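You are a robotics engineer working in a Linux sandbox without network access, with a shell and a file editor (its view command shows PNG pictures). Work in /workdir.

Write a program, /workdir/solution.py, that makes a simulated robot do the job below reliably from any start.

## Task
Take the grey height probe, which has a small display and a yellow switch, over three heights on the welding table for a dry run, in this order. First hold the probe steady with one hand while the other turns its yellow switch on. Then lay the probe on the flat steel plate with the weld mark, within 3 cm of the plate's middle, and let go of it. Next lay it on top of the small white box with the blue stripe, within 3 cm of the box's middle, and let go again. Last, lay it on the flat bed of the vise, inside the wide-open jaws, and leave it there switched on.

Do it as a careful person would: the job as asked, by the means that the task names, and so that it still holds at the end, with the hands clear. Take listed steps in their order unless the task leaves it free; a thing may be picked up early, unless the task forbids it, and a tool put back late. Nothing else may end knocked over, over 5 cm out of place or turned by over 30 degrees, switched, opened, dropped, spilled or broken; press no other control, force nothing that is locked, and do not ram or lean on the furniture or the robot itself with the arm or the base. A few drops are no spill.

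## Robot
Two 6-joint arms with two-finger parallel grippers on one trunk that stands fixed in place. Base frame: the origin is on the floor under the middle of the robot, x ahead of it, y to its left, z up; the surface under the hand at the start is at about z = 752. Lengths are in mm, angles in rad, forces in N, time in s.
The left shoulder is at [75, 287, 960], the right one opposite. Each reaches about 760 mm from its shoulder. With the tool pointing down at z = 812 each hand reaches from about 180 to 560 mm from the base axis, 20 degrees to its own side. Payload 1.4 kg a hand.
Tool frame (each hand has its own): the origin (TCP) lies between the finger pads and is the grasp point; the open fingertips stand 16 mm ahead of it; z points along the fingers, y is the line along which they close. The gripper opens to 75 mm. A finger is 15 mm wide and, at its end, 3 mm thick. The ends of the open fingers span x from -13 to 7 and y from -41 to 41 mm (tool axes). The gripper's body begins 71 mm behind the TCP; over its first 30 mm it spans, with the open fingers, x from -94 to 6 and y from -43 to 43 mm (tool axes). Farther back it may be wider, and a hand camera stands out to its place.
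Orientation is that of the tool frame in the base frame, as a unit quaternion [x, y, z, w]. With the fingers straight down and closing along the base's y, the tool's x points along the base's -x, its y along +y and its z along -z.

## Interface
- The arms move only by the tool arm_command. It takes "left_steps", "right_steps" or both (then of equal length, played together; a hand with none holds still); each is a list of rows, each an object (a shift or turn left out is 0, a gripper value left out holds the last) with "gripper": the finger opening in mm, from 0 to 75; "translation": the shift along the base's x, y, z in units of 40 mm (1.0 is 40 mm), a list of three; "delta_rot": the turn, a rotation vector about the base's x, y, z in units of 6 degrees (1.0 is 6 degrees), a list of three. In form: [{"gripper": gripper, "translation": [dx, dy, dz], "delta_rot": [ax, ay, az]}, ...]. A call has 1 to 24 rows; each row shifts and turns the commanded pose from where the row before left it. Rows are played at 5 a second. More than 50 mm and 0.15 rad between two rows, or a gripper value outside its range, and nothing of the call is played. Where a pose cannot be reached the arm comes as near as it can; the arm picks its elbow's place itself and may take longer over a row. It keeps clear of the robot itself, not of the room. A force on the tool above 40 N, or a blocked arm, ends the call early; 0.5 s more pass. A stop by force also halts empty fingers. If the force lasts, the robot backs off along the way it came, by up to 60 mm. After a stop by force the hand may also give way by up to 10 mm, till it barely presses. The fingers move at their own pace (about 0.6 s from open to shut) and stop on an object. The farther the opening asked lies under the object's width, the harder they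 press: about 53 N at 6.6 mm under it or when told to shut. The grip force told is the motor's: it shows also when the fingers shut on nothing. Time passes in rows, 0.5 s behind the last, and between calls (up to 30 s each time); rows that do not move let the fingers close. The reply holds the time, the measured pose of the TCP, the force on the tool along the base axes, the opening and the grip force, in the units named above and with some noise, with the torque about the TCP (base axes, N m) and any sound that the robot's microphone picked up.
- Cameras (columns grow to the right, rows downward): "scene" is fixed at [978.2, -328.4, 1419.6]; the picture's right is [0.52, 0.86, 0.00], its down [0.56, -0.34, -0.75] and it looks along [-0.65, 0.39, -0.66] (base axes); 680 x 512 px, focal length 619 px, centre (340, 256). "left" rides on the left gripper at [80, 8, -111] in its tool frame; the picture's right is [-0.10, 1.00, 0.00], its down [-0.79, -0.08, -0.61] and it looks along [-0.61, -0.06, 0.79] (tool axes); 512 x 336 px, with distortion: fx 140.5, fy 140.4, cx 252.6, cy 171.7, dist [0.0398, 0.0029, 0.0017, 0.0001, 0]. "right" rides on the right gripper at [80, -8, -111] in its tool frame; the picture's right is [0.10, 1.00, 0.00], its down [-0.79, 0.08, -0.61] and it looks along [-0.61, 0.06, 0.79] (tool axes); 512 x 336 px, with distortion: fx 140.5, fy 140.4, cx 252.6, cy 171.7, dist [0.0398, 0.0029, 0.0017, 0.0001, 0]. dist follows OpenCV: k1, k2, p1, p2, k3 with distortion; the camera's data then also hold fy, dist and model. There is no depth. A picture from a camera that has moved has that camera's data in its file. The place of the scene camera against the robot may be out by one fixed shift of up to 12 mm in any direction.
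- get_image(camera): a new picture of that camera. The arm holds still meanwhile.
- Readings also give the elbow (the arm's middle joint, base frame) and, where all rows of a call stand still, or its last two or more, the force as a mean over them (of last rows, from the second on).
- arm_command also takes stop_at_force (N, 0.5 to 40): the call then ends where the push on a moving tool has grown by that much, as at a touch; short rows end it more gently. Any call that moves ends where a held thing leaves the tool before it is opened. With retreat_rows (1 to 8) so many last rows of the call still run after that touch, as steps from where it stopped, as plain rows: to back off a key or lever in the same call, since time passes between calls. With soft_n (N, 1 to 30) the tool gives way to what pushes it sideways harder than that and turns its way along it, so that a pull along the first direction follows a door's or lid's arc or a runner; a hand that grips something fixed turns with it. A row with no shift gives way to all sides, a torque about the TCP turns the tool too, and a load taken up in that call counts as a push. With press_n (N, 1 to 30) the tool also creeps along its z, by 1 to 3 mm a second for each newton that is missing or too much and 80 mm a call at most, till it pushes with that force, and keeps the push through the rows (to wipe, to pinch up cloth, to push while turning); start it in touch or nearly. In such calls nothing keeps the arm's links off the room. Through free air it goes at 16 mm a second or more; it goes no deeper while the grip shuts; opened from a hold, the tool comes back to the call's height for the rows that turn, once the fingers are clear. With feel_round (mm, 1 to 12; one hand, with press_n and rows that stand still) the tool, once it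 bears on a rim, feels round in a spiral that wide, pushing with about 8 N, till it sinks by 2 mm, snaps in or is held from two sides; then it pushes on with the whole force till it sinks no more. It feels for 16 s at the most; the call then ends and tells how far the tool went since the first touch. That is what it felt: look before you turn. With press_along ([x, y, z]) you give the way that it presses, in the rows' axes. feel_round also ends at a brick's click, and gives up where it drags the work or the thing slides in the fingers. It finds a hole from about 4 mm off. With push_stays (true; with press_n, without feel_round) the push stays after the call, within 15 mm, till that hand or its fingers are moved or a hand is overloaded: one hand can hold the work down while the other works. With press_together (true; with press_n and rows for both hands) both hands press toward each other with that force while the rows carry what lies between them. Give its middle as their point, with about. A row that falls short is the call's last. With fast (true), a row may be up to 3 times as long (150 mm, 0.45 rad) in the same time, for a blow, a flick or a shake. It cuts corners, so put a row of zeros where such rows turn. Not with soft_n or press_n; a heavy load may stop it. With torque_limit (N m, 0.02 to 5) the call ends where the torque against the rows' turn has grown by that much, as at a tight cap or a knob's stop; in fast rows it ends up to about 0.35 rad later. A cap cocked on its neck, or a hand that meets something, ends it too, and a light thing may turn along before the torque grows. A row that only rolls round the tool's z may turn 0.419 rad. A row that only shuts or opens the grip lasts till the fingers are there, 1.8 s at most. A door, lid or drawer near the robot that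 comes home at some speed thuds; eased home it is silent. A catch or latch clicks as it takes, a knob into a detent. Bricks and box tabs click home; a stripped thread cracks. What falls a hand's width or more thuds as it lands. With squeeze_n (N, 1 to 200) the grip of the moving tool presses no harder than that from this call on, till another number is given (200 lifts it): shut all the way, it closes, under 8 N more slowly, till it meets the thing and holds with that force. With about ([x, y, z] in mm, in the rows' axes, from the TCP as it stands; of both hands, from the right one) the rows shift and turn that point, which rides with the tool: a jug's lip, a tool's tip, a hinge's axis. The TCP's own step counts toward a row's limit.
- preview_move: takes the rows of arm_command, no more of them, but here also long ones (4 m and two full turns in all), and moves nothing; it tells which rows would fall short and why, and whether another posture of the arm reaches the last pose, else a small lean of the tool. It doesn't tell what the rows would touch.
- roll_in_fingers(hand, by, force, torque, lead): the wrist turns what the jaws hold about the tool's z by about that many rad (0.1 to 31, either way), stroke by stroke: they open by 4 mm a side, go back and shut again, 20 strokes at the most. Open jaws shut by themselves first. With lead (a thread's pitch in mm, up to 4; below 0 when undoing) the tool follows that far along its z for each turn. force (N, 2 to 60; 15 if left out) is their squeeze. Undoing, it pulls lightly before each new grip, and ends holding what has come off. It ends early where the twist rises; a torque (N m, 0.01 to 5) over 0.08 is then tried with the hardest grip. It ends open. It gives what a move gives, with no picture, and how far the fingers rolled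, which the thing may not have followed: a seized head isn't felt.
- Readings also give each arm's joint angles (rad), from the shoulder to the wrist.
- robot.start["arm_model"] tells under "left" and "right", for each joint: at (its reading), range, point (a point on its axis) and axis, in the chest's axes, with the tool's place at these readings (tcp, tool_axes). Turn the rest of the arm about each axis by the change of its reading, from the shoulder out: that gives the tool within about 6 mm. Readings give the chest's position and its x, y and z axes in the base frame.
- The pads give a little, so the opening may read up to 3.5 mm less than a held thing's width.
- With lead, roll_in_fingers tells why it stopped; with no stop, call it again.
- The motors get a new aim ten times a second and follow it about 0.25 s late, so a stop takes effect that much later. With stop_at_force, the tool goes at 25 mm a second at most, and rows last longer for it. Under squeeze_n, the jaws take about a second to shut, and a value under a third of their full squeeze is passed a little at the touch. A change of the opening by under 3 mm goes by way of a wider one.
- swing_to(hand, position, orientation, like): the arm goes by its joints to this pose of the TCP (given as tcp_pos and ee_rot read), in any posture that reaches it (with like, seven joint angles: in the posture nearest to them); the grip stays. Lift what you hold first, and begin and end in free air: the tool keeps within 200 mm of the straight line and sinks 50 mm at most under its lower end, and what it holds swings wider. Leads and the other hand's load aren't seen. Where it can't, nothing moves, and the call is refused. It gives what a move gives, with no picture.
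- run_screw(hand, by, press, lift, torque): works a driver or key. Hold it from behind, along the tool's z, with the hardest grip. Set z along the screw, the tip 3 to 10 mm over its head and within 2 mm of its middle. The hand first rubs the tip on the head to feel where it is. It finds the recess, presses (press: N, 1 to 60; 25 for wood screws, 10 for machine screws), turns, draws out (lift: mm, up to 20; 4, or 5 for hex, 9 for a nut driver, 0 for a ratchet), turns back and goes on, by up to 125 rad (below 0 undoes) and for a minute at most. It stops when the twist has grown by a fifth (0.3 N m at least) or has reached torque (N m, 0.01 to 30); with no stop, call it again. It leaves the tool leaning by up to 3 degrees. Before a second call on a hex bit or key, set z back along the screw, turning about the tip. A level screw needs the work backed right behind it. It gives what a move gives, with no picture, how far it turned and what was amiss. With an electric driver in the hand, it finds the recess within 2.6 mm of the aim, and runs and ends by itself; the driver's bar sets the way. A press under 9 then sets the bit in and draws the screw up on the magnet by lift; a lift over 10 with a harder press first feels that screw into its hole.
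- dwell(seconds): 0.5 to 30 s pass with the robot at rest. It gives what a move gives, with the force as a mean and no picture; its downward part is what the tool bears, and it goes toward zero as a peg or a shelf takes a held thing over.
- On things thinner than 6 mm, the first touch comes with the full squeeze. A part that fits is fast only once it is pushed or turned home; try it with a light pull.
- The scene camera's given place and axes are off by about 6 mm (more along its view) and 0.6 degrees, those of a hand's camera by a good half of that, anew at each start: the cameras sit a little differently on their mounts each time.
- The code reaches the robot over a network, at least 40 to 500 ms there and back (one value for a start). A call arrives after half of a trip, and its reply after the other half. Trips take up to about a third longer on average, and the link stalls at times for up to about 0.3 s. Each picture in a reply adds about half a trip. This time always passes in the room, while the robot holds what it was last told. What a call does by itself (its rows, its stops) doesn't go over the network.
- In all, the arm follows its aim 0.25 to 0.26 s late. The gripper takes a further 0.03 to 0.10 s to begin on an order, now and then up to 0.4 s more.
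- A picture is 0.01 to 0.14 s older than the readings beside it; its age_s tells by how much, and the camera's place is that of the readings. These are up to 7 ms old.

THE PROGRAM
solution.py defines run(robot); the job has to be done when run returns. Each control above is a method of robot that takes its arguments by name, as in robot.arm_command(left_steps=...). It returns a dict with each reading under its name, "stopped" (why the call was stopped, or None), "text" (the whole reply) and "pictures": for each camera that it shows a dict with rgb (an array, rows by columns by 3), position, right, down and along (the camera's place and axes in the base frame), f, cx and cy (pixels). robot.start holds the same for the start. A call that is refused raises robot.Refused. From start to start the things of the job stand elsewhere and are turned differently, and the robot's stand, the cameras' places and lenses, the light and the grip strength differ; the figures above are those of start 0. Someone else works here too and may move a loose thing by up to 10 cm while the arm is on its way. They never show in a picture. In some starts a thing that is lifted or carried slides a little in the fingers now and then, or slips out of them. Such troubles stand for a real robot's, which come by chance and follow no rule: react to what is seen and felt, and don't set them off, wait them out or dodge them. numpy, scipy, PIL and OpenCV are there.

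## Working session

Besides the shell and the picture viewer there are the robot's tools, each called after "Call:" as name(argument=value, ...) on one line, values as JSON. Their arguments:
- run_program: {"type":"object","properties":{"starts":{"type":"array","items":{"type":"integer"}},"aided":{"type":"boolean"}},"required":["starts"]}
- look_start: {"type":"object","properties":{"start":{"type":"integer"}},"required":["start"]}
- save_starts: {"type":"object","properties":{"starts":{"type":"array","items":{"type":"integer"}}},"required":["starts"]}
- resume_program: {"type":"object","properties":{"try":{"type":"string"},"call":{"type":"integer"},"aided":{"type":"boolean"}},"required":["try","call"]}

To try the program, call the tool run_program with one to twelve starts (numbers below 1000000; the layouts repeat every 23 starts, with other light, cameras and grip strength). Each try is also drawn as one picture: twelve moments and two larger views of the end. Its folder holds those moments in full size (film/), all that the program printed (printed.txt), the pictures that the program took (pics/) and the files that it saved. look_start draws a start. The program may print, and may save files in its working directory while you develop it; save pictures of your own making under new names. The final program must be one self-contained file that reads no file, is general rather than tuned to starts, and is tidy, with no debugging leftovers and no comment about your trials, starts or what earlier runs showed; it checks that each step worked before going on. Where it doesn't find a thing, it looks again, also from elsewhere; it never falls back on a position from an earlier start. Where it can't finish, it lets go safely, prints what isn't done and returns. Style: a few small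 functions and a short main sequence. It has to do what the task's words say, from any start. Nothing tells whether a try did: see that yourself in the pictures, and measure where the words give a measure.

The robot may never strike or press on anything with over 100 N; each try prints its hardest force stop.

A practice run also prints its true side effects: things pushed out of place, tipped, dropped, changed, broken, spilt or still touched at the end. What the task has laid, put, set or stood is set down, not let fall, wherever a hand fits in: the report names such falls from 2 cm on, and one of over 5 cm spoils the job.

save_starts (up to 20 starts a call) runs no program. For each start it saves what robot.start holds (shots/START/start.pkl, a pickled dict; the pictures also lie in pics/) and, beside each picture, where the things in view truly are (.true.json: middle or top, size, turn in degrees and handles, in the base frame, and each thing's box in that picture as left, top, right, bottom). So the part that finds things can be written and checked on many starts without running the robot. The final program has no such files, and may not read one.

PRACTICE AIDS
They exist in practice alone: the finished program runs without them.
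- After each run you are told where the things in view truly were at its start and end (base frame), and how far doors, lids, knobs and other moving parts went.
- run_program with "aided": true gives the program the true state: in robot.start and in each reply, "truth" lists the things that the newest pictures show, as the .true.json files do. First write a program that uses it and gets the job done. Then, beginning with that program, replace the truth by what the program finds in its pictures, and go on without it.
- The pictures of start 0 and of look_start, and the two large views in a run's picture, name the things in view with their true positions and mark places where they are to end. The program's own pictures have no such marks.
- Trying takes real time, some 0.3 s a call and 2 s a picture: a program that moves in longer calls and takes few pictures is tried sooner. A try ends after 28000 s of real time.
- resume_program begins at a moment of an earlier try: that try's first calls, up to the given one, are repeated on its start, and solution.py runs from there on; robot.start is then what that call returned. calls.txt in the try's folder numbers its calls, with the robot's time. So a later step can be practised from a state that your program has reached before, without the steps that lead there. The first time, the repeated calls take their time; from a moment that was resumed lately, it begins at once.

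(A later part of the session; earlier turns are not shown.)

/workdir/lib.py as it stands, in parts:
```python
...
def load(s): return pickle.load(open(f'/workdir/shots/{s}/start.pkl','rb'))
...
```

Call:
run_program(starts=[50,49,54,56,58,59,60,61], aided=true)

```text
start 50: the program ran to its end; ended at 532 s after 265 calls; force stops 0; side effects: none; picture: runs/019_start50/film.png
truly, at the start (base frame, mm): laser height probe middle [616.0, 135.0, 767.0], turned 0.0 degrees; probe switch middle [560.0, 135.0, 789.0], turned to -0.0 degrees (shut 0.0, open 60.0); weld test plate middle [318.0, 0.0, 758.0], turned 87.0 degrees; nozzle box middle [377.0, -184.0, 777.0], turned -153.0 degrees; vise bed top [550.0, -41.0, 802.0], turned -90.0 degrees; vise jaw middle [550.0, -135.0, 822.0], slid to 30.0 (shut -70.0, open 36.0); clear spatter guard middle [477.0, -269.0, 787.0], turned -96.0 degrees; machine vise middle [550.0, -99.0, 798.0], turned -90.0 degrees; pendant enabling button middle [605.0, 295.0, 796.0], slid to -0.0 (shut 0.0, open 3.0); vise screw middle [550.0, -313.0, 821.0], turned to 2700.0 degrees (shut 0.0, open 360.0); HOLD key middle [571.0, 406.0, 812.0], slid to -0.0 (shut 0.0, open 2.0); RUN key middle [588.0, 384.0, 812.0], slid to -0.0 (shut 0.0, open 2.0); GAS key middle [553.0, 429.0, 812.0], slid to -0.0 (shut 0.0, open 2.0); CLEAR key middle [536.0, 451.0, 812.0], slid to -0.0 (shut 0.0, open 2.0); pendant stop button middle [660.0, 271.0, 836.0], slid to 0.0 (shut 0.0, open 6.0); REC key middle [594.0, 424.0, 812.0], slid to -0.0 (shut 0.0, open 2.0)
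truly, at the end (base frame, mm): laser height probe middle [553.0, -53.0, 817.0], turned -180.0 degrees; probe switch middle [608.0, -53.0, 839.0], turned to 60.0 degrees (shut 0.0, open 60.0); weld test plate middle [318.0, 0.0, 758.0], turned 87.0 degrees; nozzle box middle [377.0, -184.0, 777.0], turned -153.0 degrees; vise bed top [550.0, -41.0, 802.0], turned -90.0 degrees; clear spatter guard middle [477.0, -269.0, 787.0], turned -96.0 degrees; CLEAR key middle [536.0, 451.0, 812.0], slid to -0.0 (shut 0.0, open 2.0); vise screw middle [550.0, -313.0, 821.0], turned to 2700.0 degrees (shut 0.0, open 360.0); GAS key middle [553.0, 429.0, 812.0], slid to -0.0 (shut 0.0, open 2.0); HOME key middle [559.0, 469.0, 812.0], slid to -0.0 (shut 0.0, open 2.0); HOLD key middle [571.0, 406.0, 812.0], slid to -0.0 (shut 0.0, open 2.0); DEL key middle [576.0, 447.0, 812.0], slid to -0.0 (shut 0.0, open 2.0); RUN key middle [588.0, 384.0, 812.0], slid to -0.0 (shut 0.0, open 2.0); REC key middle [594.0, 424.0, 812.0], slid to -0.0 (shut 0.0, open 2.0); Z plus key middle [582.0, 487.0, 812.0], slid to -0.0 (shut 0.0, open 2.0); Y plus key middle [599.0, 464.0, 812.0], slid to -0.0 (shut 0.0, open 2.0)
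truly, parts that move: probe switch turns from 0 (shut) to 60 (open) degrees: -0 at the start, -0 to 60 on the way, 60 at the end; vise jaw slides from -70 (shut) to 36 (open) mm: 30 at the start, 30 to 30 on the way, 30 at the end; pendant enabling button slides from 0 (shut) to 3 (open) mm: -0 at the start, -0 to -0 on the way, -0 at the end; vise screw turns from 0 (shut) to 360 (open) degrees: 2700 at the start, 2700 to 2700 on the way, 2700 at the end; HOLD key slides from 0 (shut) to 2 (open) mm: -0 at the start, -0 to -0 on the way, -0 at the end; RUN key slides from 0 (shut) to 2 (open) mm: -0 at the start, -0 to -0 on the way, -0 at the end; GAS key slides from 0 (shut) to 2 (open) mm: -0 at the start, -0 to -0 on the way, -0 at the end; CLEAR key slides from 0 (shut) to 2 (open) mm: -0 at the start, -0 to -0 on the way, -0 at the end

start 49: the program ran to its end; ended at 566 s after 278 calls; force stops 0; side effects: none; picture: runs/019_start49/film.png
truly, at the start (base frame, mm): laser height probe middle [485.0, 226.0, 767.0], turned 0.0 degrees; probe switch middle [430.0, 226.0, 789.0], turned to -0.0 degrees (shut 0.0, open 60.0); weld test plate middle [380.0, 114.0, 758.0], turned 163.0 degrees; nozzle box middle [372.0, -217.0, 777.0], turned -35.0 degrees; vise bed top [603.0, 9.0, 802.0], turned -90.0 degrees; clear spatter guard middle [530.0, -219.0, 787.0], turned -96.0 degrees; vise screw middle [603.0, -263.0, 821.0], turned to 2700.0 degrees (shut 0.0, open 360.0); vise jaw middle [603.0, -85.0, 822.0], slid to 30.0 (shut -70.0, open 36.0); machine vise middle [603.0, -49.0, 798.0], turned -90.0 degrees; pendant enabling button middle [655.0, 345.0, 796.0], slid to -0.0 (shut 0.0, open 3.0); CLEAR key middle [586.0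, 501.0, 812.0], slid to -0.0 (shut 0.0, open 2.0)
truly, at the end (base frame, mm): laser height probe middle [612.0, -7.0, 817.0], turned 175.0 degrees; probe switch middle [667.0, -12.0, 839.0], turned to 60.0 degrees (shut 0.0, open 60.0); weld test plate middle [380.0, 114.0, 758.0], turned 163.0 degrees; nozzle box middle [372.0, -217.0, 777.0], turned -35.0 degrees; vise bed top [603.0, 9.0, 802.0], turned -90.0 degrees; clear spatter guard middle [530.0, -219.0, 787.0], turned -96.0 degrees; CLEAR key middle [586.0, 501.0, 812.0], slid to -0.0 (shut 0.0, open 2.0); GAS key middle [603.0, 479.0, 812.0], slid to -0.0 (shut 0.0, open 2.0); vise screw middle [603.0, -263.0, 821.0], turned to 2700.0 degrees (shut 0.0, open 360.0); HOLD key middle [621.0, 456.0, 812.0], slid to -0.0 (shut 0.0, open 2.0); HOME key middle [609.0, 519.0, 812.0], slid to -0.0 (shut 0.0, open 2.0); RUN key middle [638.0, 434.0, 812.0], slid to -0.0 (shut 0.0, open 2.0); DEL key middle [626.0, 497.0, 812.0], slid to -0.0 (shut 0.0, open 2.0); REC key middle [644.0, 474.0, 812.0], slid to -0.0 (shut 0.0, open 2.0); pendant enabling button middle [655.0, 345.0, 796.0], slid to -0.0 (shut 0.0, open 3.0); Z plus key middle [631.0, 537.0, 812.0], slid to -0.0 (shut 0.0, open 2.0)
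truly, parts that move: probe switch turns from 0 (shut) to 60 (open) degrees: -0 at the start, -0 to 60 on the way, 60 at the end; vise screw turns from 0 (shut) to 360 (open) degrees: 2700 at the start, 2700 to 2700 on the way, 2700 at the end; vise jaw slides from -70 (shut) to 36 (open) mm: 30 at the start, 30 to 30 on the way, 30 at the end; pendant enabling button slides from 0 (shut) to 3 (open) mm: -0 at the start, -0 to -0 on the way, -0 at the end; CLEAR key slides from 0 (shut) to 2 (open) mm: -0 at the start, -0 to -0 on the way, -0 at the end; pendant stop button slides from 0 (shut) to 6 (open) mm: 0 at the start, 0 to 0 on the way, 0 at the end; RUN key slides from 0 (shut) to 2 (open) mm: -0 at the start, -0 to -0 on the way, -0 at the end; HOLD key slides from 0 (shut) to 2 (open) mm: -0 at the start, -0 to -0 on the way, -0 at the end

start 54: the program ran to its end; ended at 526 s after 259 calls; force stops 0; side effects: none; picture: runs/019_start54/film.png
truly, at the start (base frame, mm): laser height probe middle [680.0, 229.0, 767.0], turned 0.0 degrees; probe switch middle [625.0, 229.0, 789.0], turned to -0.0 degrees (shut 0.0, open 60.0); weld test plate middle [425.0, -12.0, 758.0], turned 161.0 degrees; nozzle box middle [347.0, -157.0, 777.0], turned 96.0 degrees; vise bed top [592.0, 59.0, 802.0], turned -90.0 degrees; clear spatter guard middle [519.0, -169.0, 787.0], turned -96.0 degrees; vise screw middle [592.0, -213.0, 821.0], turned to 2700.0 degrees (shut 0.0, open 360.0); pendant stop button middle [560.0, 371.0, 836.0], slid to 0.0 (shut 0.0, open 6.0); vise jaw middle [592.0, -35.0, 822.0], slid to 30.0 (shut -70.0, open 36.0); RUN key middle [488.0, 484.0, 812.0], slid to -0.0 (shut 0.0, open 2.0); machine vise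 middle [592.0, 1.0, 798.0], turned -90.0 degrees; HOLD key middle [471.0, 506.0, 812.0], slid to -0.0 (shut 0.0, open 2.0); GAS key middle [453.0, 529.0, 812.0], slid to -0.0 (shut 0.0, open 2.0); SPEED key middle [511.0, 502.0, 812.0], slid to -0.0 (shut 0.0, open 2.0); CLEAR key middle [436.0, 551.0, 812.0], slid to -0.0 (shut 0.0, open 2.0); REC key middle [494.0, 524.0, 812.0], slid to -0.0 (shut 0.0, open 2.0)
truly, at the end (base frame, mm): laser height probe middle [594.0, 47.0, 817.0], turned 0.0 degrees; probe switch middle [538.0, 47.0, 839.0], turned to 60.0 degrees (shut 0.0, open 60.0); weld test plate middle [425.0, -12.0, 758.0], turned 161.0 degrees; nozzle box middle [347.0, -157.0, 777.0], turned 96.0 degrees; vise bed top [592.0, 59.0, 802.0], turned -90.0 degrees; HOLD key middle [471.0, 506.0, 812.0], slid to -0.0 (shut 0.0, open 2.0); GAS key middle [453.0, 529.0, 812.0], slid to -0.0 (shut 0.0, open 2.0); RUN key middle [488.0, 484.0, 812.0], slid to -0.0 (shut 0.0, open 2.0); pendant enabling button middle [505.0, 395.0, 796.0], slid to -0.0 (shut 0.0, open 3.0); CLEAR key middle [436.0, 551.0, 812.0], slid to -0.0 (shut 0.0, open 2.0); REC key middle [494.0, 524.0, 812.0], slid to -0.0 (shut 0.0, open 2.0); DEL key middle [476.0, 547.0, 812.0], slid to -0.0 (shut 0.0, open 2.0); SPEED key middle [511.0, 502.0, 812.0], slid to -0.0 (shut 0.0, open 2.0); HOME key middle [459.0, 569.0, 812.0], slid to -0.0 (shut 0.0, open 2.0); pendant stop button middle [560.0, 371.0, 836.0], slid to 0.0 (shut 0.0, open 6.0); X plus key middle [517.0, 542.0, 812.0], slid to -0.0 (shut 0.0, open 2.0)
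truly, parts that move: probe switch turns from 0 (shut) to 60 (open) degrees: -0 at the start, -0 to 60 on the way, 60 at the end; vise screw turns from 0 (shut) to 360 (open) degrees: 2700 at the start, 2700 to 2700 on the way, 2700 at the end; pendant stop button slides from 0 (shut) to 6 (open) mm: 0 at the start, 0 to 0 on the way, 0 at the end; vise jaw slides from -70 (shut) to 36 (open) mm: 30 at the start, 30 to 30 on the way, 30 at the end; RUN key slides from 0 (shut) to 2 (open) mm: -0 at the start, -0 to -0 on the way, -0 at the end; HOLD key slides from 0 (shut) to 2 (open) mm: -0 at the start, -0 to -0 on the way, -0 at the end; GAS key slides from 0 (shut) to 2 (open) mm: -0 at the start, -0 to -0 on the way, -0 at the end; SPEED key slides from 0 (shut) to 2 (open) mm: -0 at the start, -0 to -0 on the way, -0 at the end

start 56: the program ran to its end; ended at 640 s after 282 calls; force stops 0; side effects: none; picture: runs/019_start56/film.png
truly, at the start (base frame, mm): laser height probe middle [691.0, 129.0, 767.0], turned 0.0 degrees; probe switch middle [635.0, 129.0, 789.0], turned to -0.0 degrees (shut 0.0, open 60.0); weld test plate middle [449.0, -43.0, 758.0], turned 13.0 degrees; nozzle box middle [458.0, -248.0, 777.0], turned -3.0 degrees; vise bed top [658.0, 9.0, 802.0], turned -90.0 degrees; CLEAR key middle [486.0, 501.0, 812.0], slid to -0.0 (shut 0.0, open 2.0); GAS key middle [503.0, 479.0, 812.0], slid to -0.0 (shut 0.0, open 2.0); HOME key middle [509.0, 519.0, 812.0], slid to -0.0 (shut 0.0, open 2.0); HOLD key middle [521.0, 456.0, 812.0], slid to -0.0 (shut 0.0, open 2.0); DEL key middle [526.0, 497.0, 812.0], slid to -0.0 (shut 0.0, open 2.0); RUN key middle [538.0, 434.0, 812.0], slid to -0.0 (shut 0.0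, open 2.0); Z plus key middle [532.0, 537.0, 812.0], slid to -0.0 (shut 0.0, open 2.0); REC key middle [544.0, 474.0, 812.0], slid to -0.0 (shut 0.0, open 2.0); Y plus key middle [549.0, 514.0, 812.0], slid to -0.0 (shut 0.0, open 2.0); SPEED key middle [561.0, 452.0, 812.0], slid to -0.0 (shut 0.0, open 2.0); X plus key middle [567.0, 492.0, 812.0], slid to -0.0 (shut 0.0, open 2.0)
truly, at the end (base frame, mm): laser height probe middle [666.0, -9.0, 817.0], turned -179.0 degrees; probe switch middle [721.0, -8.0, 839.0], turned to 60.0 degrees (shut 0.0, open 60.0); weld test plate middle [449.0, -43.0, 758.0], turned 13.0 degrees; nozzle box middle [458.0, -248.0, 777.0], turned -3.0 degrees; vise bed top [658.0, 9.0, 802.0], turned -90.0 degrees; CLEAR key middle [486.0, 501.0, 812.0], slid to -0.0 (shut 0.0, open 2.0); GAS key middle [503.0, 479.0, 812.0], slid to -0.0 (shut 0.0, open 2.0); HOLD key middle [521.0, 456.0, 812.0], slid to -0.0 (shut 0.0, open 2.0); RUN key middle [538.0, 434.0, 812.0], slid to -0.0 (shut 0.0, open 2.0); HOME key middle [509.0, 519.0, 812.0], slid to -0.0 (shut 0.0, open 2.0); DEL key middle [526.0, 497.0, 812.0], slid to -0.0 (shut 0.0, open 2.0); REC key middle [544.0, 474.0, 812.0], slid to -0.0 (shut 0.0, open 2.0); pendant enabling button middle [555.0, 345.0, 796.0], slid to -0.0 (shut 0.0, open 3.0); SPEED key middle [561.0, 452.0, 812.0], slid to -0.0 (shut 0.0, open 2.0); Z plus key middle [532.0, 537.0, 812.0], slid to -0.0 (shut 0.0, open 2.0); Y plus key middle [549.0, 514.0, 812.0], slid to -0.0 (shut 0.0, open 2.0)
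truly, parts that move: probe switch turns from 0 (shut) to 60 (open) degrees: -0 at the start, -0 to 60 on the way, 60 at the end; CLEAR key slides from 0 (shut) to 2 (open) mm: -0 at the start, -0 to -0 on the way, -0 at the end; GAS key slides from 0 (shut) to 2 (open) mm: -0 at the start, -0 to -0 on the way, -0 at the end; HOME key slides from 0 (shut) to 2 (open) mm: -0 at the start, -0 to -0 on the way, -0 at the end; HOLD key slides from 0 (shut) to 2 (open) mm: -0 at the start, -0 to -0 on the way, -0 at the end; DEL key slides from 0 (shut) to 2 (open) mm: -0 at the start, -0 to -0 on the way, -0 at the end; RUN key slides from 0 (shut) to 2 (open) mm: -0 at the start, -0 to -0 on the way, -0 at the end; Z plus key slides from 0 (shut) to 2 (open) mm: -0 at the start, -0 to -0 on the way, -0 at the end

start 58: the program ran to its end; ended at 616 s after 319 calls; force stops 0; side effects: none; picture: runs/019_start58/film.png
truly, at the start (base frame, mm): laser height probe middle [725.0, 162.0, 767.0], turned 0.0 degrees; probe switch middle [669.0, 162.0, 789.0], turned to -0.0 degrees (shut 0.0, open 60.0); weld test plate middle [336.0, -18.0, 758.0], turned -6.0 degrees; nozzle box middle [311.0, -174.0, 777.0], turned 135.0 degrees; vise bed top [645.0, 0.0, 802.0], turned -90.0 degrees; clear spatter guard middle [572.0, -228.0, 787.0], turned -96.0 degrees; pendant enabling button middle [605.0, 295.0, 796.0], slid to -0.0 (shut 0.0, open 3.0); HOLD key middle [571.0, 406.0, 812.0], slid to -0.0 (shut 0.0, open 2.0); GAS key middle [553.0, 429.0, 812.0], slid to -0.0 (shut 0.0, open 2.0); RUN key middle [588.0, 384.0, 812.0], slid to -0.0 (shut 0.0, open 2.0); CLEAR key middle [536.0, 451.0, 812.0], slid to -0.0 (shut 0.0, open 2.0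); vise jaw middle [645.0, -94.0, 822.0], slid to 30.0 (shut -70.0, open 36.0); pendant stop button middle [660.0, 271.0, 836.0], slid to 0.0 (shut 0.0, open 6.0); REC key middle [594.0, 424.0, 812.0], slid to -0.0 (shut 0.0, open 2.0); machine vise middle [645.0, -58.0, 798.0], turned -90.0 degrees; DEL key middle [576.0, 447.0, 812.0], slid to -0.0 (shut 0.0, open 2.0)
truly, at the end (base frame, mm): laser height probe middle [650.0, -17.0, 817.0], turned 0.0 degrees; probe switch middle [595.0, -17.0, 839.0], turned to 60.0 degrees (shut 0.0, open 60.0); weld test plate middle [336.0, -18.0, 758.0], turned -6.0 degrees; nozzle box middle [311.0, -174.0, 777.0], turned 135.0 degrees; vise bed top [645.0, 0.0, 802.0], turned -90.0 degrees; CLEAR key middle [536.0, 451.0, 812.0], slid to -0.0 (shut 0.0, open 2.0); GAS key middle [553.0, 429.0, 812.0], slid to -0.0 (shut 0.0, open 2.0); HOME key middle [559.0, 469.0, 812.0], slid to -0.0 (shut 0.0, open 2.0); HOLD key middle [571.0, 406.0, 812.0], slid to -0.0 (shut 0.0, open 2.0); DEL key middle [576.0, 447.0, 812.0], slid to -0.0 (shut 0.0, open 2.0); RUN key middle [588.0, 384.0, 812.0], slid to -0.0 (shut 0.0, open 2.0); REC key middle [594.0, 424.0, 812.0], slid to -0.0 (shut 0.0, open 2.0); Z plus key middle [582.0, 487.0, 812.0], slid to -0.0 (shut 0.0, open 2.0); Y plus key middle [599.0, 464.0, 812.0], slid to -0.0 (shut 0.0, open 2.0); SPEED key middle [611.0, 402.0, 812.0], slid to -0.0 (shut 0.0, open 2.0); clear spatter guard middle [572.0, -228.0, 787.0], turned -96.0 degrees
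truly, parts that move: probe switch turns from 0 (shut) to 60 (open) degrees: -0 at the start, -0 to 60 on the way, 60 at the end; pendant enabling button slides from 0 (shut) to 3 (open) mm: -0 at the start, -0 to -0 on the way, -0 at the end; HOLD key slides from 0 (shut) to 2 (open) mm: -0 at the start, -0 to -0 on the way, -0 at the end; GAS key slides from 0 (shut) to 2 (open) mm: -0 at the start, -0 to -0 on the way, -0 at the end; RUN key slides from 0 (shut) to 2 (open) mm: -0 at the start, -0 to -0 on the way, -0 at the end; CLEAR key slides from 0 (shut) to 2 (open) mm: -0 at the start, -0 to -0 on the way, -0 at the end; vise jaw slides from -70 (shut) to 36 (open) mm: 30 at the start, 30 to 30 on the way, 30 at the end; pendant stop button slides from 0 (shut) to 6 (open) mm: 0 at the start, 0 to 0 on the way, 0 at the end

start 59: the program ran to its end; ended at 566 s after 282 calls; force stops 0; side effects: none; picture: runs/019_start59/film.png
truly, at the start (base frame, mm): laser height probe middle [637.0, 131.0, 767.0], turned 0.0 degrees; probe switch middle [582.0, 131.0, 789.0], turned to -0.0 degrees (shut 0.0, open 60.0); weld test plate middle [312.0, 37.0, 758.0], turned 70.0 degrees; nozzle box middle [397.0, -179.0, 777.0], turned 148.0 degrees; vise bed top [652.0, 9.0, 802.0], turned -90.0 degrees; pendant enabling button middle [555.0, 345.0, 796.0], slid to -0.0 (shut 0.0, open 3.0); pendant stop button middle [610.0, 321.0, 836.0], slid to 0.0 (shut 0.0, open 6.0); RUN key middle [538.0, 434.0, 812.0], slid to -0.0 (shut 0.0, open 2.0); clear spatter guard middle [579.0, -219.0, 787.0], turned -96.0 degrees; HOLD key middle [521.0, 456.0, 812.0], slid to -0.0 (shut 0.0, open 2.0); GAS key middle [503.0, 479.0, 812.0],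 slid to -0.0 (shut 0.0, open 2.0); CLEAR key middle [486.0, 501.0, 812.0], slid to -0.0 (shut 0.0, open 2.0); SPEED key middle [561.0, 452.0, 812.0], slid to -0.0 (shut 0.0, open 2.0); REC key middle [544.0, 474.0, 812.0], slid to -0.0 (shut 0.0, open 2.0)
truly, at the end (base frame, mm): laser height probe middle [659.0, -6.0, 817.0], turned 179.0 degrees; probe switch middle [715.0, -7.0, 839.0], turned to 60.0 degrees (shut 0.0, open 60.0); weld test plate middle [312.0, 37.0, 758.0], turned 70.0 degrees; nozzle box middle [386.0, -263.0, 777.0], turned 149.0 degrees; vise bed top [652.0, 9.0, 802.0], turned -90.0 degrees; CLEAR key middle [486.0, 501.0, 812.0], slid to -0.0 (shut 0.0, open 2.0); GAS key middle [503.0, 479.0, 812.0], slid to -0.0 (shut 0.0, open 2.0); HOLD key middle [521.0, 456.0, 812.0], slid to -0.0 (shut 0.0, open 2.0); RUN key middle [538.0, 434.0, 812.0], slid to -0.0 (shut 0.0, open 2.0); HOME key middle [509.0, 519.0, 812.0], slid to -0.0 (shut 0.0, open 2.0); DEL key middle [526.0, 497.0, 812.0], slid to -0.0 (shut 0.0, open 2.0); REC key middle [544.0, 474.0, 812.0], slid to -0.0 (shut 0.0, open 2.0); pendant enabling button middle [555.0, 345.0, 796.0], slid to -0.0 (shut 0.0, open 3.0); SPEED key middle [561.0, 452.0, 812.0], slid to -0.0 (shut 0.0, open 2.0); Z plus key middle [531.0, 537.0, 812.0], slid to -0.0 (shut 0.0, open 2.0); Y plus key middle [549.0, 515.0, 812.0], slid to -0.0 (shut 0.0, open 2.0)
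truly, parts that move: probe switch turns from 0 (shut) to 60 (open) degrees: -0 at the start, -0 to 60 on the way, 60 at the end; pendant enabling button slides from 0 (shut) to 3 (open) mm: -0 at the start, -0 to -0 on the way, -0 at the end; pendant stop button slides from 0 (shut) to 6 (open) mm: 0 at the start, 0 to 0 on the way, 0 at the end; RUN key slides from 0 (shut) to 2 (open) mm: -0 at the start, -0 to -0 on the way, -0 at the end; HOLD key slides from 0 (shut) to 2 (open) mm: -0 at the start, -0 to -0 on the way, -0 at the end; GAS key slides from 0 (shut) to 2 (open) mm: -0 at the start, -0 to -0 on the way, -0 at the end; CLEAR key slides from 0 (shut) to 2 (open) mm: -0 at the start, -0 to -0 on the way, -0 at the end; SPEED key slides from 0 (shut) to 2 (open) mm: -0 at the start, -0 to -0 on the way, -0 at the end

start 60: the program ran to its end; ended at 568 s after 270 calls; force stops 0; side effects: none; picture: runs/019_start60/film.png
truly, at the start (base frame, mm): laser height probe middle [546.0, 186.0, 767.0], turned 0.0 degrees; probe switch middle [491.0, 186.0, 789.0], turned to -0.0 degrees (shut 0.0, open 60.0); weld test plate middle [330.0, 112.0, 758.0], turned 6.0 degrees; nozzle box middle [321.0, -178.0, 777.0], turned 33.0 degrees; vise bed top [595.0, -2.0, 802.0], turned -90.0 degrees; clear spatter guard middle [522.0, -230.0, 787.0], turned -96.0 degrees; vise screw middle [595.0, -274.0, 821.0], turned to 2700.0 degrees (shut 0.0, open 360.0); vise jaw middle [595.0, -96.0, 822.0], slid to 30.0 (shut -70.0, open 36.0); machine vise middle [595.0, -60.0, 798.0], turned -90.0 degrees; CLEAR key middle [486.0, 551.0, 812.0], slid to -0.0 (shut 0.0, open 2.0); GAS key middle [503.0, 529.0, 812.0], slid to -0.0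 (shut 0.0, open 2.0); HOME key middle [509.0, 569.0, 812.0], slid to -0.0 (shut 0.0, open 2.0); HOLD key middle [521.0, 506.0, 812.0], slid to -0.0 (shut 0.0, open 2.0); DEL key middle [526.0, 547.0, 812.0], slid to -0.0 (shut 0.0, open 2.0); RUN key middle [538.0, 484.0, 812.0], slid to -0.0 (shut 0.0, open 2.0); Z plus key middle [531.0, 587.0, 812.0], slid to -0.0 (shut 0.0, open 2.0)
truly, at the end (base frame, mm): laser height probe middle [602.0, -20.0, 817.0], turned -2.0 degrees; probe switch middle [546.0, -17.0, 839.0], turned to 60.0 degrees (shut 0.0, open 60.0); weld test plate middle [330.0, 112.0, 758.0], turned 6.0 degrees; nozzle box middle [260.0, -227.0, 777.0], turned 33.0 degrees; vise bed top [595.0, -2.0, 802.0], turned -90.0 degrees; GAS key middle [503.0, 529.0, 812.0], slid to -0.0 (shut 0.0, open 2.0); HOLD key middle [521.0, 506.0, 812.0], slid to -0.0 (shut 0.0, open 2.0); RUN key middle [538.0, 484.0, 812.0], slid to -0.0 (shut 0.0, open 2.0); pendant enabling button middle [555.0, 395.0, 796.0], slid to -0.0 (shut 0.0, open 3.0); clear spatter guard middle [522.0, -230.0, 787.0], turned -96.0 degrees; DEL key middle [526.0, 547.0, 812.0], slid to -0.0 (shut 0.0, open 2.0); REC key middle [544.0, 524.0, 812.0], slid to -0.0 (shut 0.0, open 2.0); SPEED key middle [561.0, 502.0, 812.0], slid to -0.0 (shut 0.0, open 2.0); pendant stop button middle [610.0, 371.0, 836.0], slid to 0.0 (shut 0.0, open 6.0); Y plus key middle [549.0, 565.0, 812.0], slid to -0.0 (shut 0.0, open 2.0); vise screw middle [595.0, -274.0, 821.0], turned to 2700.0 degrees (shut 0.0, open 360.0)
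truly, parts that move: probe switch turns from 0 (shut) to 60 (open) degrees: -0 at the start, -0 to 60 on the way, 60 at the end; vise screw turns from 0 (shut) to 360 (open) degrees: 2700 at the start, 2700 to 2700 on the way, 2700 at the end; vise jaw slides from -70 (shut) to 36 (open) mm: 30 at the start, 30 to 30 on the way, 30 at the end; CLEAR key slides from 0 (shut) to 2 (open) mm: -0 at the start, -0 to -0 on the way, -0 at the end; GAS key slides from 0 (shut) to 2 (open) mm: -0 at the start, -0 to -0 on the way, -0 at the end; HOME key slides from 0 (shut) to 2 (open) mm: -0 at the start, -0 to -0 on the way, -0 at the end; HOLD key slides from 0 (shut) to 2 (open) mm: -0 at the start, -0 to -0 on the way, -0 at the end; DEL key slides from 0 (shut) to 2 (open) mm: -0 at the start, -0 to -0 on the way, -0 at the end

start 61: the program ran to its end; ended at 624 s after 317 calls; force stops 0; side effects: none; picture: runs/019_start61/film.png
truly, at the start (base frame, mm): laser height probe middle [601.0, 183.0, 767.0], turned 0.0 degrees; probe switch middle [545.0, 183.0, 789.0], turned to -0.0 degrees (shut 0.0, open 60.0); weld test plate middle [380.0, 40.0, 758.0], turned 14.0 degrees; nozzle box middle [533.0, -128.0, 777.0], turned -178.0 degrees; vise bed top [745.0, 9.0, 802.0], turned -90.0 degrees; CLEAR key middle [486.0, 501.0, 812.0], slid to -0.0 (shut 0.0, open 2.0); GAS key middle [503.0, 479.0, 812.0], slid to -0.0 (shut 0.0, open 2.0); HOME key middle [509.0, 519.0, 812.0], slid to -0.0 (shut 0.0, open 2.0); HOLD key middle [521.0, 456.0, 812.0], slid to -0.0 (shut 0.0, open 2.0); DEL key middle [526.0, 497.0, 812.0], slid to -0.0 (shut 0.0, open 2.0); Z plus key middle [532.0, 537.0, 812.0], slid to -0.0 (shut 0.0, open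 2.0); RUN key middle [538.0, 434.0, 812.0], slid to -0.0 (shut 0.0, open 2.0); REC key middle [544.0, 474.0, 812.0], slid to -0.0 (shut 0.0, open 2.0); Y plus key middle [549.0, 514.0, 812.0], slid to -0.0 (shut 0.0, open 2.0); Z minus key middle [554.0, 555.0, 812.0], slid to -0.0 (shut 0.0, open 2.0); SPEED key middle [561.0, 452.0, 812.0], slid to -0.0 (shut 0.0, open 2.0)
truly, at the end (base frame, mm): laser height probe middle [748.0, -4.0, 817.0], turned -1.0 degrees; probe switch middle [693.0, -4.0, 839.0], turned to 60.0 degrees (shut 0.0, open 60.0); weld test plate middle [380.0, 40.0, 758.0], turned 14.0 degrees; nozzle box middle [533.0, -128.0, 777.0], turned -178.0 degrees; vise bed top [745.0, 9.0, 802.0], turned -90.0 degrees; CLEAR key middle [486.0, 501.0, 812.0], slid to -0.0 (shut 0.0, open 2.0); GAS key middle [503.0, 479.0, 812.0], slid to -0.0 (shut 0.0, open 2.0); HOLD key middle [521.0, 456.0, 812.0], slid to -0.0 (shut 0.0, open 2.0); RUN key middle [538.0, 434.0, 812.0], slid to -0.0 (shut 0.0, open 2.0); HOME key middle [509.0, 519.0, 812.0], slid to -0.0 (shut 0.0, open 2.0); DEL key middle [526.0, 497.0, 812.0], slid to -0.0 (shut 0.0, open 2.0); REC key middle [544.0, 474.0, 812.0], slid to -0.0 (shut 0.0, open 2.0); pendant enabling button middle [555.0, 345.0, 796.0], slid to -0.0 (shut 0.0, open 3.0); SPEED key middle [561.0, 452.0, 812.0], slid to -0.0 (shut 0.0, open 2.0); Z plus key middle [532.0, 537.0, 812.0], slid to -0.0 (shut 0.0, open 2.0); Y plus key middle [549.0, 514.0, 812.0], slid to -0.0 (shut 0.0, open 2.0)
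truly, parts that move: probe switch turns from 0 (shut) to 60 (open) degrees: -0 at the start, -0 to 60 on the way, 60 at the end; CLEAR key slides from 0 (shut) to 2 (open) mm: -0 at the start, -0 to -0 on the way, -0 at the end; GAS key slides from 0 (shut) to 2 (open) mm: -0 at the start, -0 to -0 on the way, -0 at the end; HOME key slides from 0 (shut) to 2 (open) mm: -0 at the start, -0 to -0 on the way, -0 at the end; HOLD key slides from 0 (shut) to 2 (open) mm: -0 at the start, -0 to -0 on the way, -0 at the end; DEL key slides from 0 (shut) to 2 (open) mm: -0 at the start, -0 to -0 on the way, -0 at the end; Z plus key slides from 0 (shut) to 2 (open) mm: -0 at the start, -0 to -0 on the way, -0 at the end; RUN key slides from 0 (shut) to 2 (open) mm: -0 at the start, -0 to -0 on the way, -0 at the end
```

```bash
cd /workdir; python3 tr.py 019; python3 rel.py 019; cat runs/019*/printed.txt
```

```text
019_start49 SWITCH_ON; #24L0 0 0; #77R180 40 46; click; PLATE; #127L0 0 0; BOX; #181R180 0 0; #204 NOT box(130); VISE; #229L180 50 24
019_start50 SWITCH_ON; #24L 0 50 0; #73R180 40 46; click; PLATE; #119L0 0 0; #134 learn left False [-2.  -0.3 -9.7] [ 0.8 -2.2 -0.1] mount [-0.6  0.4  3.8]; #139 NOT plate(130); BOX; #172R180 0 0; #191 NOT box(130); VISE; #217R180 24 0
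019_start54 SWITCH_ON; #24L 0 50 0; #70R180 40 46; click; PLATE; #116L 0 12 0; #136 NOT plate(130); BOX; #168R180 0 0; #186 NOT plate(130); #189 NOT box(130); VISE; #215L 0 32 12
019_start56 SWITCH_ON; #24L 0 50 0; #77R180 40 46; click; #126 NOT box(130); PLATE; #127R180 0 0; BOX; #179R180 0 0; VISE; #229L180 50 24
019_start58 SWITCH_ON; #24L 0 50 12; #76R180 40 46; click; PLATE; #122L0 0 0; !probe is not where it was; PLATE; #140L0 0 0; #159 NOT plate(130); BOX; #191R0 0 0; #205 SLIP; !hand was stopped on its way or lost its load; BOX; #219L 0 24 0; #238 NOT box(130); VISE; #271L 0 50 24
019_start59 SWITCH_ON; #24L 0 50 0; #78R180 40 46; click; PLATE; #130L0 0 0; #153 NOT plate(130); BOX; #186R180 0 0; #206 NOT box(130); VISE; #232L180 50 24
019_start60 SWITCH_ON; #24L 0 12 0; #73R180 40 46; click; PLATE; #124L0 0 0; #146 NOT plate(130); BOX; #176R180 0 0; #198 NOT box(130); VISE; #223L 0 50 24
019_start61 SWITCH_ON; #24L 0 24 0; #42 SLIP; !hand was stopped on its way or lost its load; SWITCH_ON; #56L 0 50 0; #108R180 40 46; click; PLATE; #159L0 0 0; #177 NOT plate(130); BOX; #209R 0 12 12; #227 NOT plate(130); #230 NOT plate(130); #230 NOT box(130); VISE; #262R 0 67 42; #285 glide right [691.    0.5 850.9   0.   67. ] False miss [4.4 2.5 9.3] [ 1.3 -1.9  0.1]
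019_start49 table fall0; table fall0; plate 1 fall6 tilt5>0; box 2 fall1; vise 11,-20 fall0 Fmax 16
019_start50 table fall5 tilt4>0; table fall0; plate 2 fall2; box 5 fall1; vise 3,-12 fall0 Fmax 13
019_start54 table fall11 tilt9>0; table fall0; plate 2 fall1; box 5 fall0; vise 2,-12 fall0 Fmax 14
019_start56 table fall0; table fall0; plate 0 fall0; box 5 fall0; vise 8,-18 fall2 tilt3>0 Fmax 14
019_start58 table fall0; table fall0; plate 1 fall3; box 5 fall1; vise 5,-17 fall2 tilt3>0 Fmax 15
019_start59 table fall0; table fall1; plate 2 fall0; box 8 fall1; vise 8,-17 fall2 tilt3>0 Fmax 15
019_start60 table fall0; table fall0; plate 2 fall0; box 4 fall0; vise 7,-19 fall2 Fmax 14
019_start61 table fall2; table fall0; plate 1 fall2; box 6 fall1; vise 3,-13 fall3 tilt3>0 Fmax 15
```

```bash
cd /workdir; cat > slips.py <<'E'
import sys,glob,pickle,re,os,numpy as np
n=0;runs=0
for d in sorted(glob.glob('/workdir/runs/0*_start*')):
    if not os.path.exists(d+'/calls.pkl') or d.split('/')[-1]<sys.argv[1]: continue
    try: C=pickle.load(open(d+'/calls.pkl','rb')); C=C[0] if isinstance(C,tuple) else C
    except Exception as e: continue
    if not any(c[2].get('truth') for c in C): continue
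    runs+=1; out=[]
    for i,c in enumerate(C):
        if 'left the tool' in str(c[2].get('stopped')):
            side='left' if 'left hand' in c[2]['stopped'] else 'right'
            later=[t for k in C[i+1:i+25] for t in (k[2].get('truth') or []) if t['name']=='laser height probe']
            t=later[min(2,len(later)-1)] if later else {}
            out.append(f"#{i+1} z{c[2][side+'_tcp_pos'][2]:.0f}->{t.get('centre',[0,0,0])[2]:.0f} t{t.get('tilt')}"); n+=1
    if out: print(d.split('/')[-1],'; '.join(out))
print(runs,'runs',n,'slips')
E
python3 slips.py 0
```

```text
012_start1 #445 z856->779 t0
012_start2 #234 z853->767 t0; #432 z832->767 t0
013_start0 #22 z826->767 t0
015_start29 #147 z825->779 t0; #176 z845->775 t8; #204 z856->767 t0
016_start43 #132 z812->767 t0
018_start48 #196 z833->779 t0
018_start50 #45 z804->767 t0; #489 z864->780 t163
018_start52 #38 z811->767 t0; #67 z810->767 t0
018_start55 #107 z815->767 t0; #282 z827->779 t0
019_start58 #205 z834->779 t0
019_start61 #42 z809->767 t0
55 runs 17 slips
```

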